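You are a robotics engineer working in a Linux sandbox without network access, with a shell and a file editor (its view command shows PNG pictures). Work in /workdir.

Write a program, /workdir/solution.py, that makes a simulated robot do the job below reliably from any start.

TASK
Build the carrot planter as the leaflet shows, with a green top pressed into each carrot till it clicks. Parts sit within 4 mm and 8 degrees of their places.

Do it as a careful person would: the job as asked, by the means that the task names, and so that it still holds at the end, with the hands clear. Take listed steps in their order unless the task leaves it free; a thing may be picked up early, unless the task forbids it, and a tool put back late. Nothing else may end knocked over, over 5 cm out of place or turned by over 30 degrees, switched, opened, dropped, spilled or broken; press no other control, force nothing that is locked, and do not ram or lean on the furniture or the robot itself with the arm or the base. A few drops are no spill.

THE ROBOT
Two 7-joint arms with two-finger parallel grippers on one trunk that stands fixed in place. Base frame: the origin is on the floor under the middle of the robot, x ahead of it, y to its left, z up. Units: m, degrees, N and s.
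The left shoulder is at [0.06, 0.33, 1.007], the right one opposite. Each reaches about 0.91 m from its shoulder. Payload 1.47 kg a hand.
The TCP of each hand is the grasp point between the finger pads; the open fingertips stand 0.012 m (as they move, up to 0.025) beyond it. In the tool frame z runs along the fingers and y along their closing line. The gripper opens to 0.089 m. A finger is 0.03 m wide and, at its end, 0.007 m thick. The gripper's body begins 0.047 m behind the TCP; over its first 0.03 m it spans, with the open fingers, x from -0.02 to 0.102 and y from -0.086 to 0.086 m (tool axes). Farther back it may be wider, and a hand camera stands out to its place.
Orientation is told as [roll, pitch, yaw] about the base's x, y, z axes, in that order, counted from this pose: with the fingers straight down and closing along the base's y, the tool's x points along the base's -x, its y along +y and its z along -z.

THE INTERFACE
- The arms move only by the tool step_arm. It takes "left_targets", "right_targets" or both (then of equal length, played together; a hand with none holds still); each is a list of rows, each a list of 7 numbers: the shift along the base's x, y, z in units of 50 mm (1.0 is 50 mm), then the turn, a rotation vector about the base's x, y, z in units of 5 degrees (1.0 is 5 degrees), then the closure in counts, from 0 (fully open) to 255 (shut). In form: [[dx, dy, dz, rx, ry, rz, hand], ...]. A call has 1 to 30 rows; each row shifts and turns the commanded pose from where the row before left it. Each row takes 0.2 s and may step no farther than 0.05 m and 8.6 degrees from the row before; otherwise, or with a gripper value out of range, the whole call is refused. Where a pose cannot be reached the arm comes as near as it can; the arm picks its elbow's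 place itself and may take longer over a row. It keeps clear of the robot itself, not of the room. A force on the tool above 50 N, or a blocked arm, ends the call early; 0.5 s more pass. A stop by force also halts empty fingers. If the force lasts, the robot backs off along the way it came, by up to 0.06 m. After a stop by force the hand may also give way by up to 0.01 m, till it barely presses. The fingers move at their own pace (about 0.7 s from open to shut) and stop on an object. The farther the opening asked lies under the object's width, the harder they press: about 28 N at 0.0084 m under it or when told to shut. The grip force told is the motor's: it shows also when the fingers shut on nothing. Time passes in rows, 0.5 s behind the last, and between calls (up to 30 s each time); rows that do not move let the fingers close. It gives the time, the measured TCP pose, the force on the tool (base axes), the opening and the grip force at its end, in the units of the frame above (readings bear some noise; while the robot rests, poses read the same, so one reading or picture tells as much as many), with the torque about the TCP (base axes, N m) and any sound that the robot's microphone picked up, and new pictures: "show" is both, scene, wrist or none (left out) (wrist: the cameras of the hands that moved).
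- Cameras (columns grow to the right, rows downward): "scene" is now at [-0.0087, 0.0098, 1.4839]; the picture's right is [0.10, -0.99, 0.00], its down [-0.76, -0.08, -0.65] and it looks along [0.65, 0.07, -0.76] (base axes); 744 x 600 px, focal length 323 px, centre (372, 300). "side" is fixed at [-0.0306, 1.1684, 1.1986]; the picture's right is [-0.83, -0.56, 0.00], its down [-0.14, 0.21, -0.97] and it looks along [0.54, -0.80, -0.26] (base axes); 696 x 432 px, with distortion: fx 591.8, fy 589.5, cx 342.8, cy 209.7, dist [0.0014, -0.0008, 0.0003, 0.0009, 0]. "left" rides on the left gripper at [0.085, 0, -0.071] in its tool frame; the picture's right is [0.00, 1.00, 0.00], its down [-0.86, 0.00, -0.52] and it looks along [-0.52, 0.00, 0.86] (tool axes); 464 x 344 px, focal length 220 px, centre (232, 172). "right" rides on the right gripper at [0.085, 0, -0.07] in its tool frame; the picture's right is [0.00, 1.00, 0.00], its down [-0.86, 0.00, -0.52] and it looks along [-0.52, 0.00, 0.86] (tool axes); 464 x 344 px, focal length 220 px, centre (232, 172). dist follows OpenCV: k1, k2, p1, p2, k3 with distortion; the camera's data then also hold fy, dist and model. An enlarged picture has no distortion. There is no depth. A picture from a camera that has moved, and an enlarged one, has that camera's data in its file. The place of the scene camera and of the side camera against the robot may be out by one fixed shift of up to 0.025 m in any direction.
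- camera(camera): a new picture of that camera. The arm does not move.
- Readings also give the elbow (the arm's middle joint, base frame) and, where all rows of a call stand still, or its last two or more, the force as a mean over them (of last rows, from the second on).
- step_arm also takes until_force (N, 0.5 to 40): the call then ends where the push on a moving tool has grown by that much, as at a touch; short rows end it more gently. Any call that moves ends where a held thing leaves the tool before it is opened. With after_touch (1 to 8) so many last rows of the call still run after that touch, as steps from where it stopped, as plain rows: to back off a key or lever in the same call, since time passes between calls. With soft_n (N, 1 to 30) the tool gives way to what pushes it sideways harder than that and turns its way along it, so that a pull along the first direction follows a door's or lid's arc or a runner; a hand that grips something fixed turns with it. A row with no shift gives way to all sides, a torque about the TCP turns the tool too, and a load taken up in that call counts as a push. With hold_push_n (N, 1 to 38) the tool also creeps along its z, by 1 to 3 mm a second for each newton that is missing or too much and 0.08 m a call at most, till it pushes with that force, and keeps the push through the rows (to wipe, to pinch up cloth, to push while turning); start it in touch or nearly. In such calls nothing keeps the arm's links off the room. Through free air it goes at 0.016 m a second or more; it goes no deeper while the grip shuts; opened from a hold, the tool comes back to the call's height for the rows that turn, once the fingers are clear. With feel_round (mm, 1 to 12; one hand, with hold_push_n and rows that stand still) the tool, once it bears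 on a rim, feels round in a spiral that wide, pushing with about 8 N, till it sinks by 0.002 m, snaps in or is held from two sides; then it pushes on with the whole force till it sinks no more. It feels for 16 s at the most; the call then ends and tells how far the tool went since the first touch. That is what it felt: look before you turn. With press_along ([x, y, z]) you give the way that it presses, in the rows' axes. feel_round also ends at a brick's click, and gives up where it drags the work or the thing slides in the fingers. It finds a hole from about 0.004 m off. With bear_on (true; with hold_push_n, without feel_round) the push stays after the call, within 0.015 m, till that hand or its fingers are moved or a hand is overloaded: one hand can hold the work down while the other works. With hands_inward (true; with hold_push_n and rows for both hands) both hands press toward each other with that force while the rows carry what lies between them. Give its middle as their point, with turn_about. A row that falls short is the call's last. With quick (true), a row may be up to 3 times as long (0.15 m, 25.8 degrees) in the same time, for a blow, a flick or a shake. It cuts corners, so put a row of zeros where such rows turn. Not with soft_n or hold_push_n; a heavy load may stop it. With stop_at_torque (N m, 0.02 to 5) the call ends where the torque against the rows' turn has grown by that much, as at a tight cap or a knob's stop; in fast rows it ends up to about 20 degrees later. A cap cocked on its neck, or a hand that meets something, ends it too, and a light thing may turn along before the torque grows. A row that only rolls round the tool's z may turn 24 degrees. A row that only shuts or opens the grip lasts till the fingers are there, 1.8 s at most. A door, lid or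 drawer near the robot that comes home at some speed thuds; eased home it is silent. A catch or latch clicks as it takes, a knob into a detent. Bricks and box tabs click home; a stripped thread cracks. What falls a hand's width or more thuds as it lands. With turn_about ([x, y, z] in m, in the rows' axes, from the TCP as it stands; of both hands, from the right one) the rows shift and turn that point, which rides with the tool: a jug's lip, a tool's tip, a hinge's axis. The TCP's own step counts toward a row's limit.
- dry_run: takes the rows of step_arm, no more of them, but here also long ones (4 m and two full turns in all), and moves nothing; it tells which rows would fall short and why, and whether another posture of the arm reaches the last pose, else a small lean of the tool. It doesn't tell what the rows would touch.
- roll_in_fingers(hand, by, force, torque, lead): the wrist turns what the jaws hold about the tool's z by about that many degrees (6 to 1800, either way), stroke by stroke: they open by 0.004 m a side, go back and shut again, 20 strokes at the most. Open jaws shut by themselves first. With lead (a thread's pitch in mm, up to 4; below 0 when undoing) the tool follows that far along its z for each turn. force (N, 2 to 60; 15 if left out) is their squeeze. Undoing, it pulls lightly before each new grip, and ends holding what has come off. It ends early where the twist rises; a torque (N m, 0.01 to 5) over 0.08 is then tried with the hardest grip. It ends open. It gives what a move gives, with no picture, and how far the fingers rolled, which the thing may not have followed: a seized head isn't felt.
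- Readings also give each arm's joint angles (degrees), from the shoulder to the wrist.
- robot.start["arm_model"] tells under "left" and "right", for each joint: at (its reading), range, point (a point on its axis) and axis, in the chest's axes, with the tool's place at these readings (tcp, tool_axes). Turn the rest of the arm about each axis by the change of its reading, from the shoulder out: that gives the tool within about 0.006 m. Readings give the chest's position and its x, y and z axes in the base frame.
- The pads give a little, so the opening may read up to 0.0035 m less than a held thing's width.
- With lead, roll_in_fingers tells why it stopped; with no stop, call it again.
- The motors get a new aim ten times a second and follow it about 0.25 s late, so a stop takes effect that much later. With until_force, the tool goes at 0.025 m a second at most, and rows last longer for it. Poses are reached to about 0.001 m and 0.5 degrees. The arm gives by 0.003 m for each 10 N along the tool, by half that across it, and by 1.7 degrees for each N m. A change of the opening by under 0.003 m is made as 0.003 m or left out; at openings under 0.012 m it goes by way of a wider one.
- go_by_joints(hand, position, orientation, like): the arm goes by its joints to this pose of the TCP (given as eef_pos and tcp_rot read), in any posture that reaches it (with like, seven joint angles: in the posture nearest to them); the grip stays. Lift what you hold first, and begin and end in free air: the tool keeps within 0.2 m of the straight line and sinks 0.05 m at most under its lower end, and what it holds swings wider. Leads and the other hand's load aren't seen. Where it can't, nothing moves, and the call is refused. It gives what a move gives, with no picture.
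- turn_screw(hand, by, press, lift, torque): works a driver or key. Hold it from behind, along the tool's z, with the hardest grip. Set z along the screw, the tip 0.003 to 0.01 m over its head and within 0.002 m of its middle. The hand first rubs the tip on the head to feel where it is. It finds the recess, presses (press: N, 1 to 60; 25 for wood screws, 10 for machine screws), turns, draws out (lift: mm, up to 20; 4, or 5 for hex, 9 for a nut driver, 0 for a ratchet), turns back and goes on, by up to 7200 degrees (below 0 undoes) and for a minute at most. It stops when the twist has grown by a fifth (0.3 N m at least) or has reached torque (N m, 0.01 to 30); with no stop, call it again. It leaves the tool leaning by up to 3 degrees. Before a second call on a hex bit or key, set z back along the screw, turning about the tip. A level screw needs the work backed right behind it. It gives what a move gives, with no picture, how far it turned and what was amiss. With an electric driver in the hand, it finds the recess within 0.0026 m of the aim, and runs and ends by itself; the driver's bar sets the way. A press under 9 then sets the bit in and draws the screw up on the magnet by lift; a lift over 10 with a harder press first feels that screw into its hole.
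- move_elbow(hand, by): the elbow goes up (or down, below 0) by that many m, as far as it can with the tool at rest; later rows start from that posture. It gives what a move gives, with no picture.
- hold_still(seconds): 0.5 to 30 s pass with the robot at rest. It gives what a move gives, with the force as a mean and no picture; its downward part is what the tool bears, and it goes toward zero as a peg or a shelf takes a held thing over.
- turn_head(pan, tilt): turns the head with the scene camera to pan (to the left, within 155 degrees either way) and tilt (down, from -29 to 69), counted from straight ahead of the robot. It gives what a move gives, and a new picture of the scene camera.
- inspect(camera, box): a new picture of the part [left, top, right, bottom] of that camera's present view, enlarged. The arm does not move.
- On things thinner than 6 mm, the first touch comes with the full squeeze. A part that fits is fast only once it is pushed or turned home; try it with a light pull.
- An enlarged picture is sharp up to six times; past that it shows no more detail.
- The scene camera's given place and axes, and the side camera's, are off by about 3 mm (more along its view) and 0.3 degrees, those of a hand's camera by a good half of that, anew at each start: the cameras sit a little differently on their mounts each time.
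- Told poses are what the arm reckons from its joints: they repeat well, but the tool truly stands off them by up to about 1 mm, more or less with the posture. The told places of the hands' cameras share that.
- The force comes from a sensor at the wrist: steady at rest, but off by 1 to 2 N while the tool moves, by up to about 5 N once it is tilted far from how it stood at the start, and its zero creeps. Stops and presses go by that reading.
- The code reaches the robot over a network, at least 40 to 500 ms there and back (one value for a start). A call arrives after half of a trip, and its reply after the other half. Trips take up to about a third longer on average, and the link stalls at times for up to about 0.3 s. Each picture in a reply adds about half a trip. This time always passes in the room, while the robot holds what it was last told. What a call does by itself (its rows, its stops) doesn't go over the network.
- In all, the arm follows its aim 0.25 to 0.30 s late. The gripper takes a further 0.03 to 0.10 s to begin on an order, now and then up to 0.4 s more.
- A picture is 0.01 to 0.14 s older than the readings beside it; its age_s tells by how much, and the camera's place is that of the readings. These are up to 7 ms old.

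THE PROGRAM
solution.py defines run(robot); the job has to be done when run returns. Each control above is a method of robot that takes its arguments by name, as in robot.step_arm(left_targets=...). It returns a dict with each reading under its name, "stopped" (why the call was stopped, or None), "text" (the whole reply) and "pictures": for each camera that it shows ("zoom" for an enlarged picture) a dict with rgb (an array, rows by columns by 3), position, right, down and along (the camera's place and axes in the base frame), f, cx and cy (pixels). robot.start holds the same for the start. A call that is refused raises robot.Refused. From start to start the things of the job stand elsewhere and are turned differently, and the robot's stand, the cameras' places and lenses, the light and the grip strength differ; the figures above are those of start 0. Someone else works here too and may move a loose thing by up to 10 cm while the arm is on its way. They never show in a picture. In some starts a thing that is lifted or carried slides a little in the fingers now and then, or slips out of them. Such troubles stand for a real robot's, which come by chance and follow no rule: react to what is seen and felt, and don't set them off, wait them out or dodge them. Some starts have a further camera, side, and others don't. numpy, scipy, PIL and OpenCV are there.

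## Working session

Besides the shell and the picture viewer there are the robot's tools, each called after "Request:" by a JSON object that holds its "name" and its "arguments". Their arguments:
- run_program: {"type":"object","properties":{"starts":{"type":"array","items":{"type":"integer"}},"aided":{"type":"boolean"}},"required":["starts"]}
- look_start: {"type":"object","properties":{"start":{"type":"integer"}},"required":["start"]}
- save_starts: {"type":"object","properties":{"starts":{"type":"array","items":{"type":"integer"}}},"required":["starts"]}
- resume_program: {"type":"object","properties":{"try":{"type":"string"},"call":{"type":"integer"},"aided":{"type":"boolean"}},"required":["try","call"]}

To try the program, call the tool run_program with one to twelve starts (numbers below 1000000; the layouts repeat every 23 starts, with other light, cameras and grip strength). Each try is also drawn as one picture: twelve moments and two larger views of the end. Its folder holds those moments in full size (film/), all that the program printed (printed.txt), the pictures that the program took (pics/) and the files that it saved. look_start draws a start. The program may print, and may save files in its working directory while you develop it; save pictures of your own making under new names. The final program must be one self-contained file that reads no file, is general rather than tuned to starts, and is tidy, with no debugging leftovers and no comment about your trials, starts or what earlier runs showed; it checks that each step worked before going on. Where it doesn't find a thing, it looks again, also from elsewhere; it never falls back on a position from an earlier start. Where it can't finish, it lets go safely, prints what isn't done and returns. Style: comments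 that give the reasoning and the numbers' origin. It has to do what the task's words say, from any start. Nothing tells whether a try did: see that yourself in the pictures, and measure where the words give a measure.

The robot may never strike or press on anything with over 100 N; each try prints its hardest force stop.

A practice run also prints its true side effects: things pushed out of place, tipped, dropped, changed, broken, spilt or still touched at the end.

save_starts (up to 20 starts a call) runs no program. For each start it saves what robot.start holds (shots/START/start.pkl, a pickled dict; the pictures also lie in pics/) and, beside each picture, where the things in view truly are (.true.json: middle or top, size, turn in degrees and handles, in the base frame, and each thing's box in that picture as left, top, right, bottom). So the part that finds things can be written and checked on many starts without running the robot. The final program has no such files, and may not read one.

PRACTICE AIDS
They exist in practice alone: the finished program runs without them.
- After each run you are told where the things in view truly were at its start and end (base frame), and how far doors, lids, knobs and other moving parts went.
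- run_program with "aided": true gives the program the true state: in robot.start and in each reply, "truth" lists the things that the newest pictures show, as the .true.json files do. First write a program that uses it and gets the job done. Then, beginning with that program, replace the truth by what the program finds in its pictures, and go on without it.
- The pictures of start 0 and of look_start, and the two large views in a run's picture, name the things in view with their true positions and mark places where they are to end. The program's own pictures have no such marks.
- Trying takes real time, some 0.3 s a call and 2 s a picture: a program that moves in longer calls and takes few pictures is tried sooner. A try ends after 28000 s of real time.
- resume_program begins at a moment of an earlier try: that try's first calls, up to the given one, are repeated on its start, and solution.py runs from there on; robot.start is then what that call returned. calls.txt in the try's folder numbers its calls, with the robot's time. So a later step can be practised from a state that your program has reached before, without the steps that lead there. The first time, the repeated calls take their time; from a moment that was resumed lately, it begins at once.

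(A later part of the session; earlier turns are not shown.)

```bash
cd /workdir && ls && cat build.sh && wc -l src/* dev/*.py
```

```text
build.sh
dev
pics
runs
shots
solution.py
src
start0
#!/bin/sh
# build.sh [driver]: joins src/*.py into dev/sol.py, and into solution.py (with a test driver if given)
cd /workdir; cat src/*.py > dev/sol.py
if [ "$1" = "-" ]; then exit; fi
cat dev/sol.py "$@" > solution.py
  136 src/10_geometry.py
  125 src/20_arm.py
  177 src/30_models.py
  231 src/40_vision.py
   22 dev/du.py
   52 dev/explore_base.py
  125 dev/fitkit.py
   93 dev/kin.py
   29 dev/ov_arm.py
  669 dev/sol.py
   28 dev/t1.py
   53 dev/t2.py
   67 dev/util.py
 1807 total
```

```bash
cd /workdir && cat src/10_geometry.py src/20_arm.py
```

```text
"""Builds the carrot planter in the leaflet's order: side panels, end panels, soil board, carrots, tops, sign.

The mat, the planter's base, the racks and the leaflet are fixed to each other and to the table, so the
program first finds this "kit" in its pictures and from then on works in the kit's frame: origin on the mat
under the middle of the base, x away from the robot, y to the left, z up. Lengths are in millimetres and
angles in degrees, except in the calls to the robot and in the small corrections of the pose fits (radians).
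"""
import itertools

import cv2
import numpy as np
from scipy.spatial.transform import Rotation

# ----------------------------------------------------------------------------------------------------------
# Poses and solids
# ----------------------------------------------------------------------------------------------------------

EX, EY, EZ = np.eye(3)


def unit(v):
    v = np.asarray(v, float)
    return v / np.maximum(np.linalg.norm(v, axis=-1, keepdims=True), 1e-12)


def rot(axis, degrees):
    return Rotation.from_rotvec(unit(axis) * np.radians(degrees)).as_matrix()


def axes(z, x):
    """The rotation with this z axis and with its x axis as near to x as can be."""
    z = unit(z)
    y = unit(np.cross(z, x))
    return np.column_stack([np.cross(y, z), y, z])


def pose(p=(0, 0, 0), R=None):
    T = np.eye(4)
    T[:3, 3] = p
    if R is not None:
        T[:3, :3] = R
    return T


def inv(T):
    return np.linalg.inv(T)


def apply(T, points):
    return np.asarray(points, float) @ T[:3, :3].T + T[:3, 3]


def raised(T, height):
    return pose(height * EZ) @ T


def nudge(step):
    """The pose change made of a shift and a rotation vector (radians)."""
    return pose(step[:3], Rotation.from_rotvec(step[3:]).as_matrix())


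def difference(A, B):
    """Distance and angle between two poses."""
    cos = (np.trace(A[:3, :3].T @ B[:3, :3]) - 1) / 2
    return np.linalg.norm(A[:3, 3] - B[:3, 3]), np.degrees(np.arccos(np.clip(cos, -1, 1)))


def angle(a, b):
    return np.degrees(np.arccos(np.clip(np.sum(unit(a) * unit(b), -1), -1, 1)))


def block(centre, half, radius=0.0, R=None):
    """A solid: a box grown by a radius, kept as its pose with a fifth column (half sizes, radius)."""
    return np.column_stack([pose(centre, R), [*half, radius]])


def box(x, y, z):
    spans = np.array([x, y, z], float)
    return block(spans.mean(1), np.ptp(spans, axis=1) / 2)


def rod(a, b, radius, half_width=0.0):
    """A capsule from a to b, widened by half_width along x."""
    along = np.subtract(b, a) + 1e-6 * EZ
    return block(np.add(a, b) / 2, (half_width, 0, np.linalg.norm(along) / 2), radius, axes(along, EX))


def placed(T, solids):
    """The solids moved by a pose, or by each of a stack of poses."""
    frames = T[..., None, :, :] @ solids[..., :4]
    return np.concatenate([frames, np.broadcast_to(solids[..., 4:], frames.shape[:-1] + (1,))], -1)


def gaps(moving, fixed, enough=20.0):
    """For each of a stack of solid sets, its least distance from the fixed solids, up to `enough`.

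    Pairs that may be near are tried along their separating axes, which never overstates the distance.
    """
    stack = moving.reshape(-1, *moving.shape[-3:])
    least = np.full(len(stack), float(enough))
    centre = stack[..., :3, 3]
    reach = np.linalg.norm(stack[..., :3, 4], axis=-1) + stack[..., 3, 4] + enough
    span = np.einsum("bij,bj->bi", np.abs(fixed[:, :3, :3]), fixed[:, :3, 4]) + fixed[:, 3:, 4]
    low, high = (centre - reach[..., None]).min((0, 1)), (centre + reach[..., None]).max((0, 1))
    for other in fixed[np.all((fixed[:, :3, 3] + span > low) & (fixed[:, :3, 3] - span < high), 1)]:
        local, size = (centre - other[:3, 3]) @ other[:3, :3], other[:3, 4]
        outside = local - np.clip(local, -size, size)
        near = np.sum(outside ** 2, -1) < (reach + other[3, 4]) ** 2
        if not near.any():
            continue
        own, offset = stack[near], local[near]
        frame, half = own[:, :3, :3].transpose(0, 2, 1) @ other[:3, :3], own[:, :3, 4]
        back = np.einsum("nij,nj->ni", frame, offset)
        normals = unit(np.concatenate([
            frame, np.broadcast_to(np.eye(3), frame.shape), outside[near][:, None],
            (back - np.clip(back, -half, half))[:, None] @ frame,
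            np.cross(frame[:, :, None], np.eye(3)).reshape(-1, 9, 3)], 1) + 1e-9)
        apart = (np.abs(normals @ offset[..., None]) - np.abs(normals @ frame.transpose(0, 2, 1)) @ half[..., None])
        apart = (apart[..., 0] - np.abs(normals) @ size).max(1) - own[:, 3, 4] - other[3, 4]
        np.minimum.at(least, np.nonzero(near)[0], apart)
    return least.reshape(moving.shape[:-3])


def hidden(points, eye, solids):
    """Which points the solids hide from the eye. Points on a solid's near side count as seen."""
    covered = np.zeros(len(points), bool)
    for solid in solids:
        half = solid[:3, 4] + solid[3, 4] - 0.3
        start = (eye - solid[:3, 3]) @ solid[:3, :3]
        way = (points - eye) @ solid[:3, :3] + 1e-9
        a, b = (-half - start) / way, (half - start) / way
        enter, leave = np.minimum(a, b).max(1), np.maximum(a, b).min(1)
        covered |= (enter < leave) & (enter < 1) & (enter > 0)
    return covered


# ----------------------------------------------------------------------------------------------------------
# The robot's arms and grippers
# ----------------------------------------------------------------------------------------------------------

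HANDS = ("left", "right")
OTHER = {"left": "right", "right": "left"}
FINGERS_DOWN = np.diag([-1.0, 1.0, -1.0])

# The chain of robot.start["arm_model"], turned back to all joints at zero: the axes alternate between z and
# y, and the left arm counts its z joints the other way round.
SHOULDER = {"left": np.array([60.0, 330, 1007]), "right": np.array([60.0, -330, 1007])}
MIRROR = {"left": np.array([-1.0, 1, -1, 1, -1, 1, -1]), "right": np.ones(7)}
UPPER_ARM, FOREARM, WRIST = np.array([[52.5, 0, 293], [-77.5, 0, 342.5], [-76, 0, 246.9]])
# Its joint ranges, with elbow and wrist cut short of where the arm folds onto itself.
JOINT_LOW = np.array([-175.0, -116, -175, 23, -175, -95, -175])
JOINT_HIGH = np.array([175.0, 118, 175, 168, 175, 135, 175])

# Capsules (two ends, radius) that cover the right arm's links as pictures show them, in the frames that
# link_frames gives. The left arm is its mirror image.
CAPSULES = [
    [((0, 0, 90), (0, 0, 190), 56), ((0, 10, 190), (20, 50, 245), 50), ((20, 50, 245), (52, 45, 293), 52)],
    [((0, 0, 0), (0, -50, 0), 54), ((0, -58, 0), (-77, -58, 60), 42), ((-77, -35, 75), (-77, 0, 130), 48)],
    [((0, 0, -220), (0, 0, -130), 45), ((0, -10, -130), (0, -45, -70), 44), ((0, -45, -70), (0, -52, 3), 46)],
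    [((0, 0, 0), (-76, 0, -10), 46), ((-76, 0, -10), (-76, 0, 60), 44), ((0, 0, 0), (-60, 0, 40), 42)]]
LINKS = {hand: [np.array([rod(np.multiply(a, (1, side, 1)), np.multiply(b, (1, side, 1)), r) for a, b, r in link])
                for link in CAPSULES] for hand, side in (("left", -1), ("right", 1))}

CAMERA_ON_HAND = pose((85, 0, -70.5), axes((-0.515, 0, 0.857), EY))
FULL_OPENING = 88.8


def spin(axis, radians):
    c, s = np.cos(radians), np.sin(radians)
    R = np.zeros(np.shape(radians) + (3, 3))
    i, j = (axis + 1) % 3, (axis + 2) % 3
    R[..., axis, axis], R[..., i, i], R[..., j, j], R[..., i, j], R[..., j, i] = 1, c, c, -s, s
    return R


def link_frames(hand, joints):
    """Poses of upper arm, forearm (two links), wrist and tool in the robot's base frame."""
    q = np.moveaxis(np.radians(joints * MIRROR[hand]), -1, 0)
    R3 = spin(2, q[0]) @ spin(1, q[1]) @ spin(2, q[2])
    R4 = R3 @ spin(1, q[3])
    R5 = R4 @ spin(2, q[4])
    R6 = R5 @ spin(1, q[5])
    elbow = SHOULDER[hand] + R3 @ UPPER_ARM
    wrist = elbow + R4 @ FOREARM
    frames = np.tile(np.eye(4), (5, *q[0].shape, 1, 1))
    frames[..., :3, :3] = R3, R4, R5, R6, R6 @ spin(2, q[6] + np.pi)
    frames[..., :3, 3] = 0 * elbow + SHOULDER[hand], elbow, wrist, wrist, wrist + R6 @ WRIST
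    return frames


def postures(hand, T):
    """Joint angles that put the tool at T (base frame): one family, sampled over the last joint.

    The last joint fixes the wrist's place and so the elbow's bend; the elbow then has to swing round the
    line from shoulder to wrist until the forearm is square to the wrist's hinge.
    """
    q7 = np.radians(np.arange(-172, 172, 0.75))
    R6 = T[:3, :3] @ spin(2, np.pi - q7)
    line = T[:3, 3] - R6 @ WRIST - SHOULDER[hand]
    length = np.linalg.norm(line, axis=1)
    foot = (UPPER_ARM @ UPPER_ARM - FOREARM @ FOREARM + length ** 2) / (2 * length)
    height = np.sqrt(np.maximum(UPPER_ARM @ UPPER_ARM - foot ** 2, 0))
    rise = np.arctan2(height, foot) + np.arctan2(UPPER_ARM[0], UPPER_ARM[2])
    fall = np.arctan2(height, length - foot) - np.arctan2(FOREARM[0], FOREARM[2])
    line = unit(line)
    along = np.sum(line * R6[:, :, 1], 1)
    across = R6[:, :, 1] - along[:, None] * line
    cos = along / np.tan(fall) / np.maximum(np.linalg.norm(across, axis=1), 1e-9)
    k = np.repeat(np.flatnonzero((height > 0) & (np.abs(cos) <= 1)), 2)
    sin = np.sqrt(1 - cos[k] ** 2) * np.resize([1, -1], len(k))
    line, across, rise, fall, R6 = line[k], unit(across[k]), rise[k, None], fall[k, None], R6[k]
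    out = cos[k, None] * across + sin[:, None] * np.cross(line, across)
    a3, a5 = np.cos(rise) * line + np.sin(rise) * out, np.cos(fall) * line - np.sin(fall) * out
    a4, a6, a7 = np.cross(out, line), R6[:, :, 1], R6[:, :, 2]
    q1 = np.arctan2(a3[:, 1], a3[:, 0])

    def turn(a, b, about):
        return np.arctan2(np.sum(np.cross(a, b) * about, 1), np.sum(a * b, 1))

    q = np.degrees(np.column_stack([q1, np.arccos(np.clip(a3[:, 2], -1, 1)), turn(spin(2, q1) @ EY, a4, a3),
                                    rise + fall, turn(a4, a6, a5), turn(a5, a7, a6), q7[k]]))
    q = np.vstack([q, q * [1, -1, 1, 1, 1, 1, 1] + [180, 0, 180, 0, 0, 0, 0]])
    q = (q * MIRROR[hand] + 180) % 360 - 180
    return q[np.all((q > JOINT_LOW + 3) & (q < JOINT_HIGH - 3), 1)]


def knuckle_swing(opening):
    """Each finger rides on 55 mm links that stand at 40.15 degrees to the tool's z when fully open."""
    return 40.15 - np.degrees(np.arcsin((opening / 2 - 8.95) / 55))


def fingertip(opening):
    """How far the fingertips stand beyond the TCP: 12 mm when open, nearly 25 mm when about shut."""
    return 55 * np.cos(np.radians(40.15 - knuckle_swing(opening))) - 30


def finger_solids(opening):
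    """A 7 mm plate carries the pad; from 9 mm behind the tip a narrower rib makes the finger 14 mm thick."""
    y, z = opening / 2, fingertip(opening)
    one = np.array([box((-15.5, 15.5), (y, y + 7), (z - 40, z)), box((-9.5, 9.5), (y + 7, y + 14), (z - 42, z - 8.5))])
    return np.concatenate([one, placed(pose(R=rot(EZ, 180)), one)])


def palm_solids(opening):
    """The rest of the hand, measured in pictures and grown by about 2 mm: linkage, housing, camera."""
    y, z = opening / 2, fingertip(opening)
    inner, outer = (0, y + 11.5, z - 45), (0, y + 26, z - 61)
    knee = np.array([0, 35, -91]) + rot(EX, knuckle_swing(opening)) @ [0, 45, 24]
    linkage = np.array([rod(inner, outer, 7, 5), rod(inner, (0, 20, -76), 7, 9),
                        rod(outer, knee, 8, 1), rod(knee, (0, 35, -91), 8, 1)])
    housing = [block((2, 0, -68), (23, 45, 15), 8), block((0, 0, -115), (22, 33, 22), 18),
               block((-46, 0, -100), (11, 17, 19), 2), rod((0, 0, -140), (0, 0, -175), 41),
               rod((0, 45, -165), (0, -45, -165), 13), rod((85, 0, -88), (38, 0, -122), 9),
               block((91, 0, -81), (12, 13, 12), 2, CAMERA_ON_HAND[:3, :3])]
    return np.concatenate([linkage, placed(pose(R=rot(EZ, 180)), linkage), housing])


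def hand_solids(opening):
    return np.concatenate([finger_solids(opening), palm_solids(opening)])
```

```bash
cd /workdir && cat src/30_models.py src/40_vision.py
```

```text
# ----------------------------------------------------------------------------------------------------------
# The kit and its parts. All sizes were measured in enlarged pictures taken from several sides.
# ----------------------------------------------------------------------------------------------------------

def rectangle(x, y, half_x, half_y, z):
    return np.array([(x + a * half_x, y + b * half_y, z) for a, b in ((-1, -1), (1, -1), (1, 1), (-1, 1))], float)


def circle(x, y, radius, z, corners=20):
    a = np.arange(corners) * 2 * np.pi / corners
    return np.column_stack([x + radius * np.cos(a), y + radius * np.sin(a), np.full(corners, z)])


def turned(profile):
    """Corners of a convex lathe shape, from its (z, radius) pairs."""
    return np.vstack([circle(0, 0, radius, z, 32) for z, radius in profile])


def slab(outline, half_x):
    """Corners of a flat convex piece, from its (y, z) outline."""
    return np.array([(x, y, z) for y, z in outline for x in (-half_x, half_x)], float)


def corners(solid):
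    return apply(solid[:, :4], np.array(list(itertools.product((-1, 1), repeat=3))) * solid[:3, 4])


class Shape:
    """A thing as solids (to keep clear of), convex pieces (its outline) and closed lines on its faces."""

    def __init__(self, solids, pieces, lines):
        self.solids, self.pieces = np.array(solids), pieces
        marks = []
        for line, facing in lines:
            for a, b in zip(line, np.roll(line, -1, 0)):
                length = np.linalg.norm(b - a)
                count = max(1, int(length / (2.5 if length < 40 else 7)))
                marks += [(a + (b - a) * (i + 0.5) / count, unit(b - a), facing) for i in range(count)]
        self.marks = np.array(marks, float).reshape(-1, 3, 3)


TABLE_Z, BASE_Z, POST_Z, SOCKET_Z, RACK_Z = -8.0, 16.0, 82.0, 40.0, 10.0
MIDDLE_Y, SOCKET_Y = 20.0, -147.0
HOLE_YS = 42.0 * np.arange(-2, 3)
TABLE = box((-295, 560), (-625, 625), (-70, TABLE_Z))
MAT = box((-245, 85), (-410, 410), (-30, 0))
# Fixed blocks as (x, y, half x, half y, top): the base, its socket for the sign, the racks of the side and end
# panels, the sign's stand, and the two blocks with spare holes for tops and carrots.
BLOCKS = [(0, 0, 50, 175, BASE_Z), (0, SOCKET_Y, 13.9, 13.9, SOCKET_Z), (-115, 0, 34.7, 125.3, RACK_Z),
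          (-130, 290, 15.7, 72.2, RACK_Z), (45, -290, 17.7, 17.7, 22), (-77.5, -305, 50.4, 77.9, 12),
          (7.5, 305, 55, 82.4, 32)]
# The leaflet leans back by 30 degrees on a prop and is turned a little toward the robot's left.
LEAFLET = pose((120, 20, TABLE_Z), rot(EZ, -5.5))


def kit_shape():
    solids = [TABLE, MAT] + [box((x - a, x + a), (y - b, y + b), (-20, z)) for x, y, a, b, z in BLOCKS]
    lines = [rectangle(*sizes) for sizes in BLOCKS + [(-80, 0, 165, 410, 0), (0, SOCKET_Y, 5.6, 5.6, SOCKET_Z)]]
    lines += [circle(0, MIDDLE_Y + y, 6.05, BASE_Z) for y in HOLE_YS]
    for (x, y, _, _, z), radius in zip(BLOCKS[-2:], (3.9, 10.55)):
        lines += [circle(x + 32.5 * (-1) ** i, y + 30 * i, radius, z) for i in range(-2, 3)]
    post = [(15, 112), (22.35, 112), (22.35, 117.1), (29.65, 117.1), (29.65, 112), (37, 112), (37, 134), (15, 134),
            (15, 126.65), (20.05, 126.65), (20.05, 119.35), (15, 119.35)]
    for a, b in itertools.product((-1, 1), repeat=2):
        solids.append(block((26 * a, MIDDLE_Y + 123 * b, POST_Z / 2), (11, 11, POST_Z / 2)))
        lines.append(np.array([(a * x, MIDDLE_Y + b * y, POST_Z) for x, y in post]))
    solids += [box((-232, -172), (y - 5, y + 5), (0, 12)) for y in (-105, 105)]
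    leaning = pose(R=rot(EY, 29.5))
    solids += [*placed(LEAFLET @ leaning, box((-3, 10), (-218, 218), (0, 312))[None]),
               *placed(LEAFLET, box((0, 185), (-218, 218), (-5, 4))[None]),
               *placed(LEAFLET, box((90, 185), (-150, 150), (0, 150))[None])]
    return Shape(solids, [], [(line, EZ) for line in lines])


KIT = kit_shape()
# The table stands in a corner, with a second table on its left.
ROOM = np.array([box((-2000, 1000), (-900, -606), (-800, 2000)), box((540, 900), (-900, 2000), (-800, 2000)),
                 box((-80, 560), (625, 2000), (-70, 10)), box((-80, 560), (800, 2000), (0, 120))])


def ramp(value, low, high):
    return np.clip((value - low) / (high - low), 0, 1)


def orange(r, g, b):
    """Shaded wood is nearly as saturated as a carrot, but yellower."""
    return ramp(g / r, 0.68, 0.60) * ramp(b / r, 0.30, 0.18) * ramp(r, 45, 75)


def green(r, g, b):
    return ramp(g / (np.maximum(r, b) + 3), 1.2, 1.5)


def white(r, g, b):
    return ramp(np.minimum(r, b) / np.maximum(r, b), 0.76, 0.86) * ramp(g, 70, 100)


def brown(r, g, b):
    return ramp(g / r, 0.80, 0.72) * ramp((g - b) / np.maximum(r - b, 1), 0.5, 0.4) * ramp(r, 190, 160)


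def black(r, g, b):
    return ramp(np.maximum(r, b), 55, 35)


class Kind(Shape):
    """A sort of part. Its frame is the kit's when it is built in, with the origin at the middle of its foot.

    `same` are the turns about its middle that leave it looking the same, `rests` the ways it may lie about.
    """

    def __init__(self, name, colour, solids, pieces, lines, same, rests):
        super().__init__(solids, pieces, lines)
        self.name, self.colour = name, colour
        self.corners = np.vstack(pieces)
        self.middle = EZ * self.corners[:, 2].max() / 2
        self.radius = np.linalg.norm(self.corners - self.middle, axis=1).max()
        self.same = [pose(self.middle - R @ self.middle, R) for R in [np.eye(3)] + same]
        yaws = np.arange(0, 360, 4 if self.radius > 100 else 10)
        self.rests = [rot(EZ, yaw) @ R for R in rests for yaw in yaws]

    def at(self, middle, R):
        return pose(middle - R @ self.middle, R)


def panel_kind(name, half, rests):
    """A white board, 6 by 54 mm in section, whose edges are chamfered by 1.5 mm at the top and the foot."""
    rims = [rectangle(0, 0, 3 - cut, half - cut, z) for cut, z in ((1.2, 0), (0, 1.5), (0, 52.5), (1.2, 54))]
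    faces = [(np.array([(3 * x, y, z) for y, z in ((-half, 1.5), (half, 1.5), (half, 52.5), (-half, 52.5))]), x * EX)
             for x in (-1, 1)]
    return Kind(name, white, [box((-3, 3), (-half, half), (0, 54))], [np.vstack(rims)], faces, HALF_TURNS, rests)


def soil_kind():
    solids = [box((-29, 29), (-111.1, 111.1), (0, 8)), box((-14, 14), (-129, 129), (0, 8))]
    side = np.array([(14, -129), (14, -111.1), (29, -111.1), (29, 111.1), (14, 111.1), (14, 129)])
    lines = [(line, facing) for z, facing in ((0, -EZ), (8, EZ))
             for line in [np.column_stack([np.vstack([side, -side]), np.full(12, z)])]
             + [circle(0, y, 14.75, z, 24) for y in HOLE_YS]]
    return Kind("soil board", brown, solids, [corners(s) for s in solids], lines, HALF_TURNS, [UPRIGHT, FLAT])


def carrot_kind():
    heights, radii = np.transpose(CARROT_PROFILE)
    solids = [block(z * EZ, (0, 0, 2), np.interp(z, heights, radii)) for z in (5, 13, 22, 32, 43, 55, 68, 82)]
    solids.append(block(93 * EZ, (4.5, 4.5, 0), 7))
    crown = [(circle(0, 0, radius, 100), EZ) for radius in (3.8, radii[-1])]
    return Kind("carrot", orange, solids, [turned(CARROT_PROFILE)], crown, [], [rot(EY, 85), UPRIGHT, rot(EY, 180)])


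def top_kind():
    side = np.array([(0, 13), (5.3, 13), (9.2, 20), (13.2, 30), (15.4, 39), (16, 45), (15.3, 49), (13.6, 50.6),
                     (11.5, 49.7), (8.5, 46.3), (5.4, 41.5), (0, 28)])
    middle = np.array([(5.3, 13), (5.4, 41.5), (4.3, 50), (2.7, 56), (1.2, 59.3), (0, 60)])
    leaves = [side, side * (-1, 1), np.vstack([middle, middle * (-1, 1)])]
    pieces = [turned([(0, 2.6), (1, 3.5), (10, 3.5)]), turned([(10, 7), (13, 7)])] + [slab(leaf, 4) for leaf in leaves]
    solids = [rod(3.5 * EZ, 10 * EZ, 3.5), block(11.5 * EZ, (5, 5, 0), 1.8), box((-4, 4), (-4.5, 4.5), (13, 60))]
    solids += [block((0, 7.6 * y, 32.5), (2, 2.6, 16.5), 2, rot(EX, -17 * y)) for y in (-1, 1)]
    return Kind("top", green, solids, pieces, [], HALF_TURNS[2:], [rot(EY, 93), UPRIGHT, rot(EX, 74)])


def sign_kind():
    solids = [box((-5, 5), (-5, 5), (0, 86)), box((-4, 4), (-36, 36), (85, 127))]
    faces = [(np.array([(4.2 * x, y, z) for y, z in ((-33, 88), (33, 88), (33, 124), (-33, 124))]), x * EX)
             for x in (-1, 1)]
    return Kind("sign", black, solids, [corners(s) for s in solids], faces, [], [FLAT, FLAT.T, UPRIGHT])


HALF_TURNS = [rot(axis, 180) for axis in np.eye(3)]
UPRIGHT, FLAT = np.eye(3), rot(EY, 90)
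CARROT_PROFILE = [(0, 1.8), (2, 2.9), (10, 5.2), (20, 7.6), (30, 9.4), (40, 10.8), (50, 12), (60, 12.9), (70, 13.6),
                  (80, 14.2), (88, 14.4), (94, 13.6), (98, 11.8), (100, 10)]
SIDE_PANEL = panel_kind("side panel", 116, [UPRIGHT, FLAT])
END_PANEL = panel_kind("end panel", 19.4, [UPRIGHT, FLAT, rot(EX, 30), rot(EX, 60), rot(EX, 90)])
SOIL, CARROT, TOP, SIGN = soil_kind(), carrot_kind(), top_kind(), sign_kind()


# ----------------------------------------------------------------------------------------------------------
# Seeing: shapes are laid over the edges in the pictures
# ----------------------------------------------------------------------------------------------------------

def spread(shift, degrees):
    """Covariance of a pose correction, from its standard deviations."""
    return np.diag(np.concatenate([np.ones(3) * shift, np.ones(3) * np.radians(degrees)]) ** 2)


class View:
    """A picture with its camera's pose (x right, y down, z ahead) and the robot's solids at that time."""

    def __init__(self, picture, T, robot_solids):
        self.rgb = cv2.GaussianBlur(np.asarray(picture["rgb"], np.float32), (0, 0), 0.8) + 1
        self.f, self.centre = picture["f"], np.array([picture["cx"], picture["cy"]])
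        self.size = np.array(self.rgb.shape[1::-1])
        self.T, self.robot_solids = T, robot_solids

    @property
    def eye(self):
        return self.T[:3, 3]

    def project(self, points):
        """Pixels of the points, and how many pixels a millimetre makes at each."""
        local = (points - self.eye) @ self.T[:3, :3]
        scale = self.f / np.maximum(local[..., 2], 1.0)
        return self.centre + local[..., :2] * scale[..., None], scale

    def at_height(self, pixels, z):
        rays = ((pixels - self.centre) / self.f) @ self.T[:3, :2].T + self.T[:3, 2]
        return self.eye + rays * (np.asarray(z)[..., None] - self.eye[2]) / np.minimum(rays[..., 2:], -1e-3)

    def holds(self, pixels):
        return np.all((pixels > 4) & (pixels < self.size - 4), -1)

    def shows(self, points, solids):
        cover = np.concatenate([solids, self.robot_solids])
        return self.holds(self.project(points)[0]) & ~hidden(points, self.eye, cover)

    def sample(self, grid):
        """Colours at a grid of pixel places, red first. Pixel centres lie at the halves."""
        colours = cv2.remap(self.rgb, (grid - 0.5).astype(np.float32), None, cv2.INTER_LINEAR,
                            borderMode=cv2.BORDER_REPLICATE)
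        return np.moveaxis(colours, -1, 0)


def outlines(view, shape, T):
    """For each convex piece, the corners on its outline and their pixels."""
    for piece in shape.pieces:
        points = apply(T, piece)
        pixels = view.project(points)[0]
        order = cv2.convexHull(pixels.astype(np.float32), returnPoints=False)[:, 0]
        yield points[order], pixels[order]


def expected_edges(view, shape, T, solids):
    """Points where the view should show an edge of the shape, the edges' normals, and which are outline."""
    marks = shape.marks @ T[:3, :3].T
    marks[:, 0] += T[:3, 3]
    marks = marks[np.sum(unit(view.eye - marks[:, 0]) * marks[:, 2], 1) > 0.2]
    points, tangents = [marks[:, 0]], [marks[:, 1]]
    loops = list(outlines(view, shape, T))
    for loop, pixels in loops:
        lengths = np.linalg.norm(np.roll(pixels, -1, 0) - pixels, axis=1) + 1e-9
        ends = np.cumsum(lengths)
        arc = np.arange(2, ends[-1], max(4, 1.2 * view.project(loop)[1].mean(), ends[-1] / 240))
        i = np.searchsorted(ends, arc)
        sides = (np.roll(loop, -1, 0) - loop)[i]
        along = loop[i] + sides * (1 - (ends[i] - arc) / lengths[i])[:, None]
        outer, spots = np.ones(len(i), bool), view.project(along)[0]
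        for _, other in loops:
            if other is not pixels:
                normals = unit((np.roll(other, -1, 0) - other)[:, ::-1] * (1, -1))
                outer &= (spots @ normals.T - np.sum(other * normals, 1)).max(1) > 1.5
        points.append(along[outer])
        tangents.append(unit(sides[outer]))
    points, tangents = np.vstack(points), np.vstack(tangents)
    seen = np.flatnonzero(view.shows(points, solids))
    seen = seen[::len(seen) // 700 + 1]
    direction = view.project(points[seen] + 0.1 * tangents[seen])[0] - view.project(points[seen])[0]
    return points[seen], unit(direction[:, ::-1] * (1, -1)), seen >= len(marks)


def found_edges(view, pixels, normals, reach, colour, coloured):
    """The strongest colour steps across each expected edge: their offsets in pixels and strengths (0 to 1).

    `coloured` tells, from 0 to 1, how far a step has to lead out of the given colour in order to count.
    """
    offsets = np.arange(-reach - 4, reach + 4.1, 0.5)
    grid = pixels[:, None] + offsets[:, None] * normals[:, None]
    sideways = (normals[:, ::-1] * (1, -1))[:, None]
    profile = sum(view.sample(grid + k * sideways) for k in (-1.5, 0, 1.5)) / 3
    step = np.linalg.norm(np.roll(profile, -2, 2) - np.roll(profile, 2, 2), axis=0)
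    grain = 3 + 1.5 * np.percentile(step, 30)
    before, after = np.roll(step, 1, 1), np.roll(step, -1, 1)
    strength = ((step >= before) & (step > after)) * np.maximum(0, 1 - grain / (step + 1e-6))
    if np.any(coloured):
        member = colour(*profile)
        inside = np.maximum(np.roll(member, 4, 1), np.roll(member, 8, 1))
        outside = np.minimum(np.roll(member, -4, 1), np.roll(member, -8, 1))
        strength *= 1 - coloured[:, None] * (1 - ramp(inside - outside, 0, 0.6))
    strength[:, np.abs(offsets) > reach] = 0
    exact = offsets + 0.25 * (before - after) / np.minimum(before - 2 * step + after, -1e-3)
    best = np.argsort(-strength, 1)[:, :int(3 + reach / 8)]
    return np.take_along_axis(exact, best, 1), np.take_along_axis(strength, best, 1)


def fit(shape, T, views, solids, prior, pivot=None, doubt=None, rounds=3):
    """Moves a shape from T until its edges lie on those in the views.

    `prior` is the covariance of the correction about `pivot`, and `doubt` how widely to search, if that is
    less. Since a neighbouring edge is easily taken for the right one, many first guesses are followed and
    the one that explains the most edges wins. Returns the pose, its covariance, and the share of the
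    expected edges that were found.
    """
    pivot = apply(T, shape.middle) if pivot is None else pivot
    doubt = prior if doubt is None else doubt
    stiffness, total, share, covariance = inv(prior), np.zeros(6), 0.0, prior
    # Orange and green stand out against everything; white is also the leaflet's colour.
    trust = {CARROT: 1.0, TOP: 1.0, SIDE_PANEL: 0.4, END_PANEL: 0.4}.get(shape, 0.0)
    for _ in range(rounds):
        slopes, offsets, strengths, noise = [], [], [], []
        for view in views:
            points, normals, outline = expected_edges(view, shape, T, solids)
            if len(points) < 6:
                continue
            pixels, scale = view.project(points)
            depthwise = -np.sum(normals * (pixels - view.centre), 1) / view.f
            shift = scale[:, None] * np.column_stack([normals, depthwise]) @ view.T[:3, :3].T
            slope = np.hstack([shift, np.cross(points - pivot, shift)])
            reach = int(np.clip(4 + 3 * np.sqrt(np.sum(slope @ doubt * slope, 1)).mean(), 5, 72))
            offset, strength = found_edges(view, pixels, normals, reach, trust and shape.colour, trust * outline)
            padding = ((0, 0), (0, 12 - offset.shape[1]))
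            slopes.append(slope)
            offsets.append(np.pad(offset, padding))
            strengths.append(np.pad(strength, padding))
            noise.append(np.hypot(0.7, 0.2 * scale))
        if not slopes:
            return T, covariance, 0.0
        slope, offset, strength, noise = map(np.concatenate, (slopes, offsets, strengths, noise))
        used = max(1, np.count_nonzero(strength.any(0)))
        offset, strength = offset[:, :used], strength[:, :used]
        play = np.sqrt(np.sum(slope @ doubt * slope, 1))
        count = int(np.clip(8 * np.mean(play / noise), 4, 80))
        steps = np.random.default_rng(0).normal(size=(count, 6)) @ np.linalg.cholesky(doubt).T
        steps[0] = 0
        for narrowing in (0.7, 0.5, 0.35, 0.25, 0.15, 0.08, 0.03, 0, 0):
            width = np.hypot(narrowing * play, noise)
            miss = offset - (steps @ slope.T)[..., None]
            match = strength / (1 + (miss / width[:, None]) ** 2 / 3) ** 2
            nearest = match.argmax(2)[..., None]
            miss, match = (np.take_along_axis(a, nearest, 2)[..., 0] for a in (miss, match))
            # Neighbouring points err together, so each counts for a third of a measurement.
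            weight = match / width ** 2 / 3
            normal = (slope.T * weight[:, None]) @ slope + stiffness
            pull = (weight * miss) @ slope - (total + steps) @ stiffness
            steps += np.linalg.solve(normal, pull[..., None])[..., 0]
        best = np.argmax(match.sum(1) - 0.5 * np.sum((total + steps) @ stiffness * (total + steps), 1))
        T = pose(pivot) @ nudge(steps[best]) @ pose(-pivot) @ T
        pivot, total = pivot + steps[best, :3], total + steps[best]
        covariance, share = inv(normal[best]), np.mean(match[best] > 0.2)
        doubt = doubt / (25 if share > 0.6 else 3) + covariance
    return T, covariance, share


class Calibration:
    """Where the robot stands in the kit's frame and how its cameras sit, as one Kalman filter.

    The starting errors are the stated ones: up to 25 mm for the scene camera, about 2 mm for the hands'.
    """
    CAMERAS = ("scene",) + HANDS

    def __init__(self):
        self.base = inv(pose((650, 60, 748)))
        self.mounts = {camera: np.eye(4) for camera in self.CAMERAS}
        sizes = [spread((200, 200, 3), (0.03, 0.03, 20)), spread(12, 0.4), spread(2, 0.2), spread(2, 0.2)]
        self.covariance = np.diag(np.concatenate([np.diag(size) for size in sizes]))

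    def camera_pose(self, camera, picture):
        told = pose(1000 * np.array(picture["position"]), axes(picture["along"], picture["right"]))
        return self.base @ told @ self.mounts[camera]

    def register(self, camera, view, solids, learn=False, doubt=None):
        """Corrects the view's pose by the kit's edges in it and returns the share of them that was found.

        With `learn` the filter takes the correction in.
        """
        effect = np.zeros((6, 24))
        effect[:, :6] = np.eye(6)
        effect[:3, 3:6] = np.cross(np.eye(3), view.eye).T
        i = 6 + 6 * self.CAMERAS.index(camera)
        effect[:, i:i + 6] = np.kron(np.eye(2), view.T[:3, :3])
        # An arm stands off its told pose by up to 1 mm, differently in each posture.
        prior = effect @ self.covariance @ effect.T + (spread(0.3, 0.03) if camera == "scene" else spread(0.5, 0.08))
        seen, covariance, share = fit(KIT, np.eye(4), [view], solids, prior, view.eye, doubt, 4 if learn else 2)
        if share > 0.5:
            corrected = inv(seen) @ view.T
            change = np.concatenate([corrected[:3, 3] - view.eye, Rotation.from_matrix(seen[:3, :3].T).as_rotvec()])
            view.T = corrected
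            if learn:
                gain = self.covariance @ effect.T @ inv(prior)
                self.covariance = self.covariance - gain @ (prior - covariance) @ gain.T
                steps = (gain @ change).reshape(4, 6)
                self.base = nudge(steps[0]) @ self.base
                for name, step in zip(self.CAMERAS, steps[1:]):
                    self.mounts[name] = self.mounts[name] @ nudge(step)
        return share


def grid(xs, ys):
    return np.stack(np.meshgrid(xs, ys), -1)


def find_mat(view):
    """The kit's rough pose, from the pattern that the bluish mat makes among the wood; and how well it matched."""
    plane = np.pad(grid(np.arange(-600, 500, 4.0), np.arange(-900, 900, 4.0)), ((0, 0), (0, 0), (0, 1)))
    r, _, b = view.sample(view.project(plane)[0])
    bluish = np.clip(6 * (b - r) / (b + r + 10) + 0.3, -1, 1)
    bluish *= view.shows(plane.reshape(-1, 3), ROOM[:0]).reshape(bluish.shape)
    window, results = plane[90:-90, 55:-70], []
    for yaw in range(-25, 26):
        local = window.reshape(-1, 3) @ rot(EZ, yaw)
        mat, table = (np.all(np.abs(local[:, :2] - s[:2, 3]) < s[:2, 4], 1) for s in (MAT, TABLE))
        mat[mat] = ~hidden(local[mat], view.eye @ rot(EZ, yaw), KIT.solids)
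        pattern = (2.0 * mat - table).reshape(window.shape[:2])
        scores = cv2.matchTemplate(bluish.astype(np.float32), pattern.astype(np.float32), cv2.TM_CCORR_NORMED)
        row, column = np.unravel_index(scores.argmax(), scores.shape)
        results.append((pose(plane[row, column] - window[0, 0], rot(EZ, yaw)), scores.max()))
    return max(results, key=lambda result: result[1])
```

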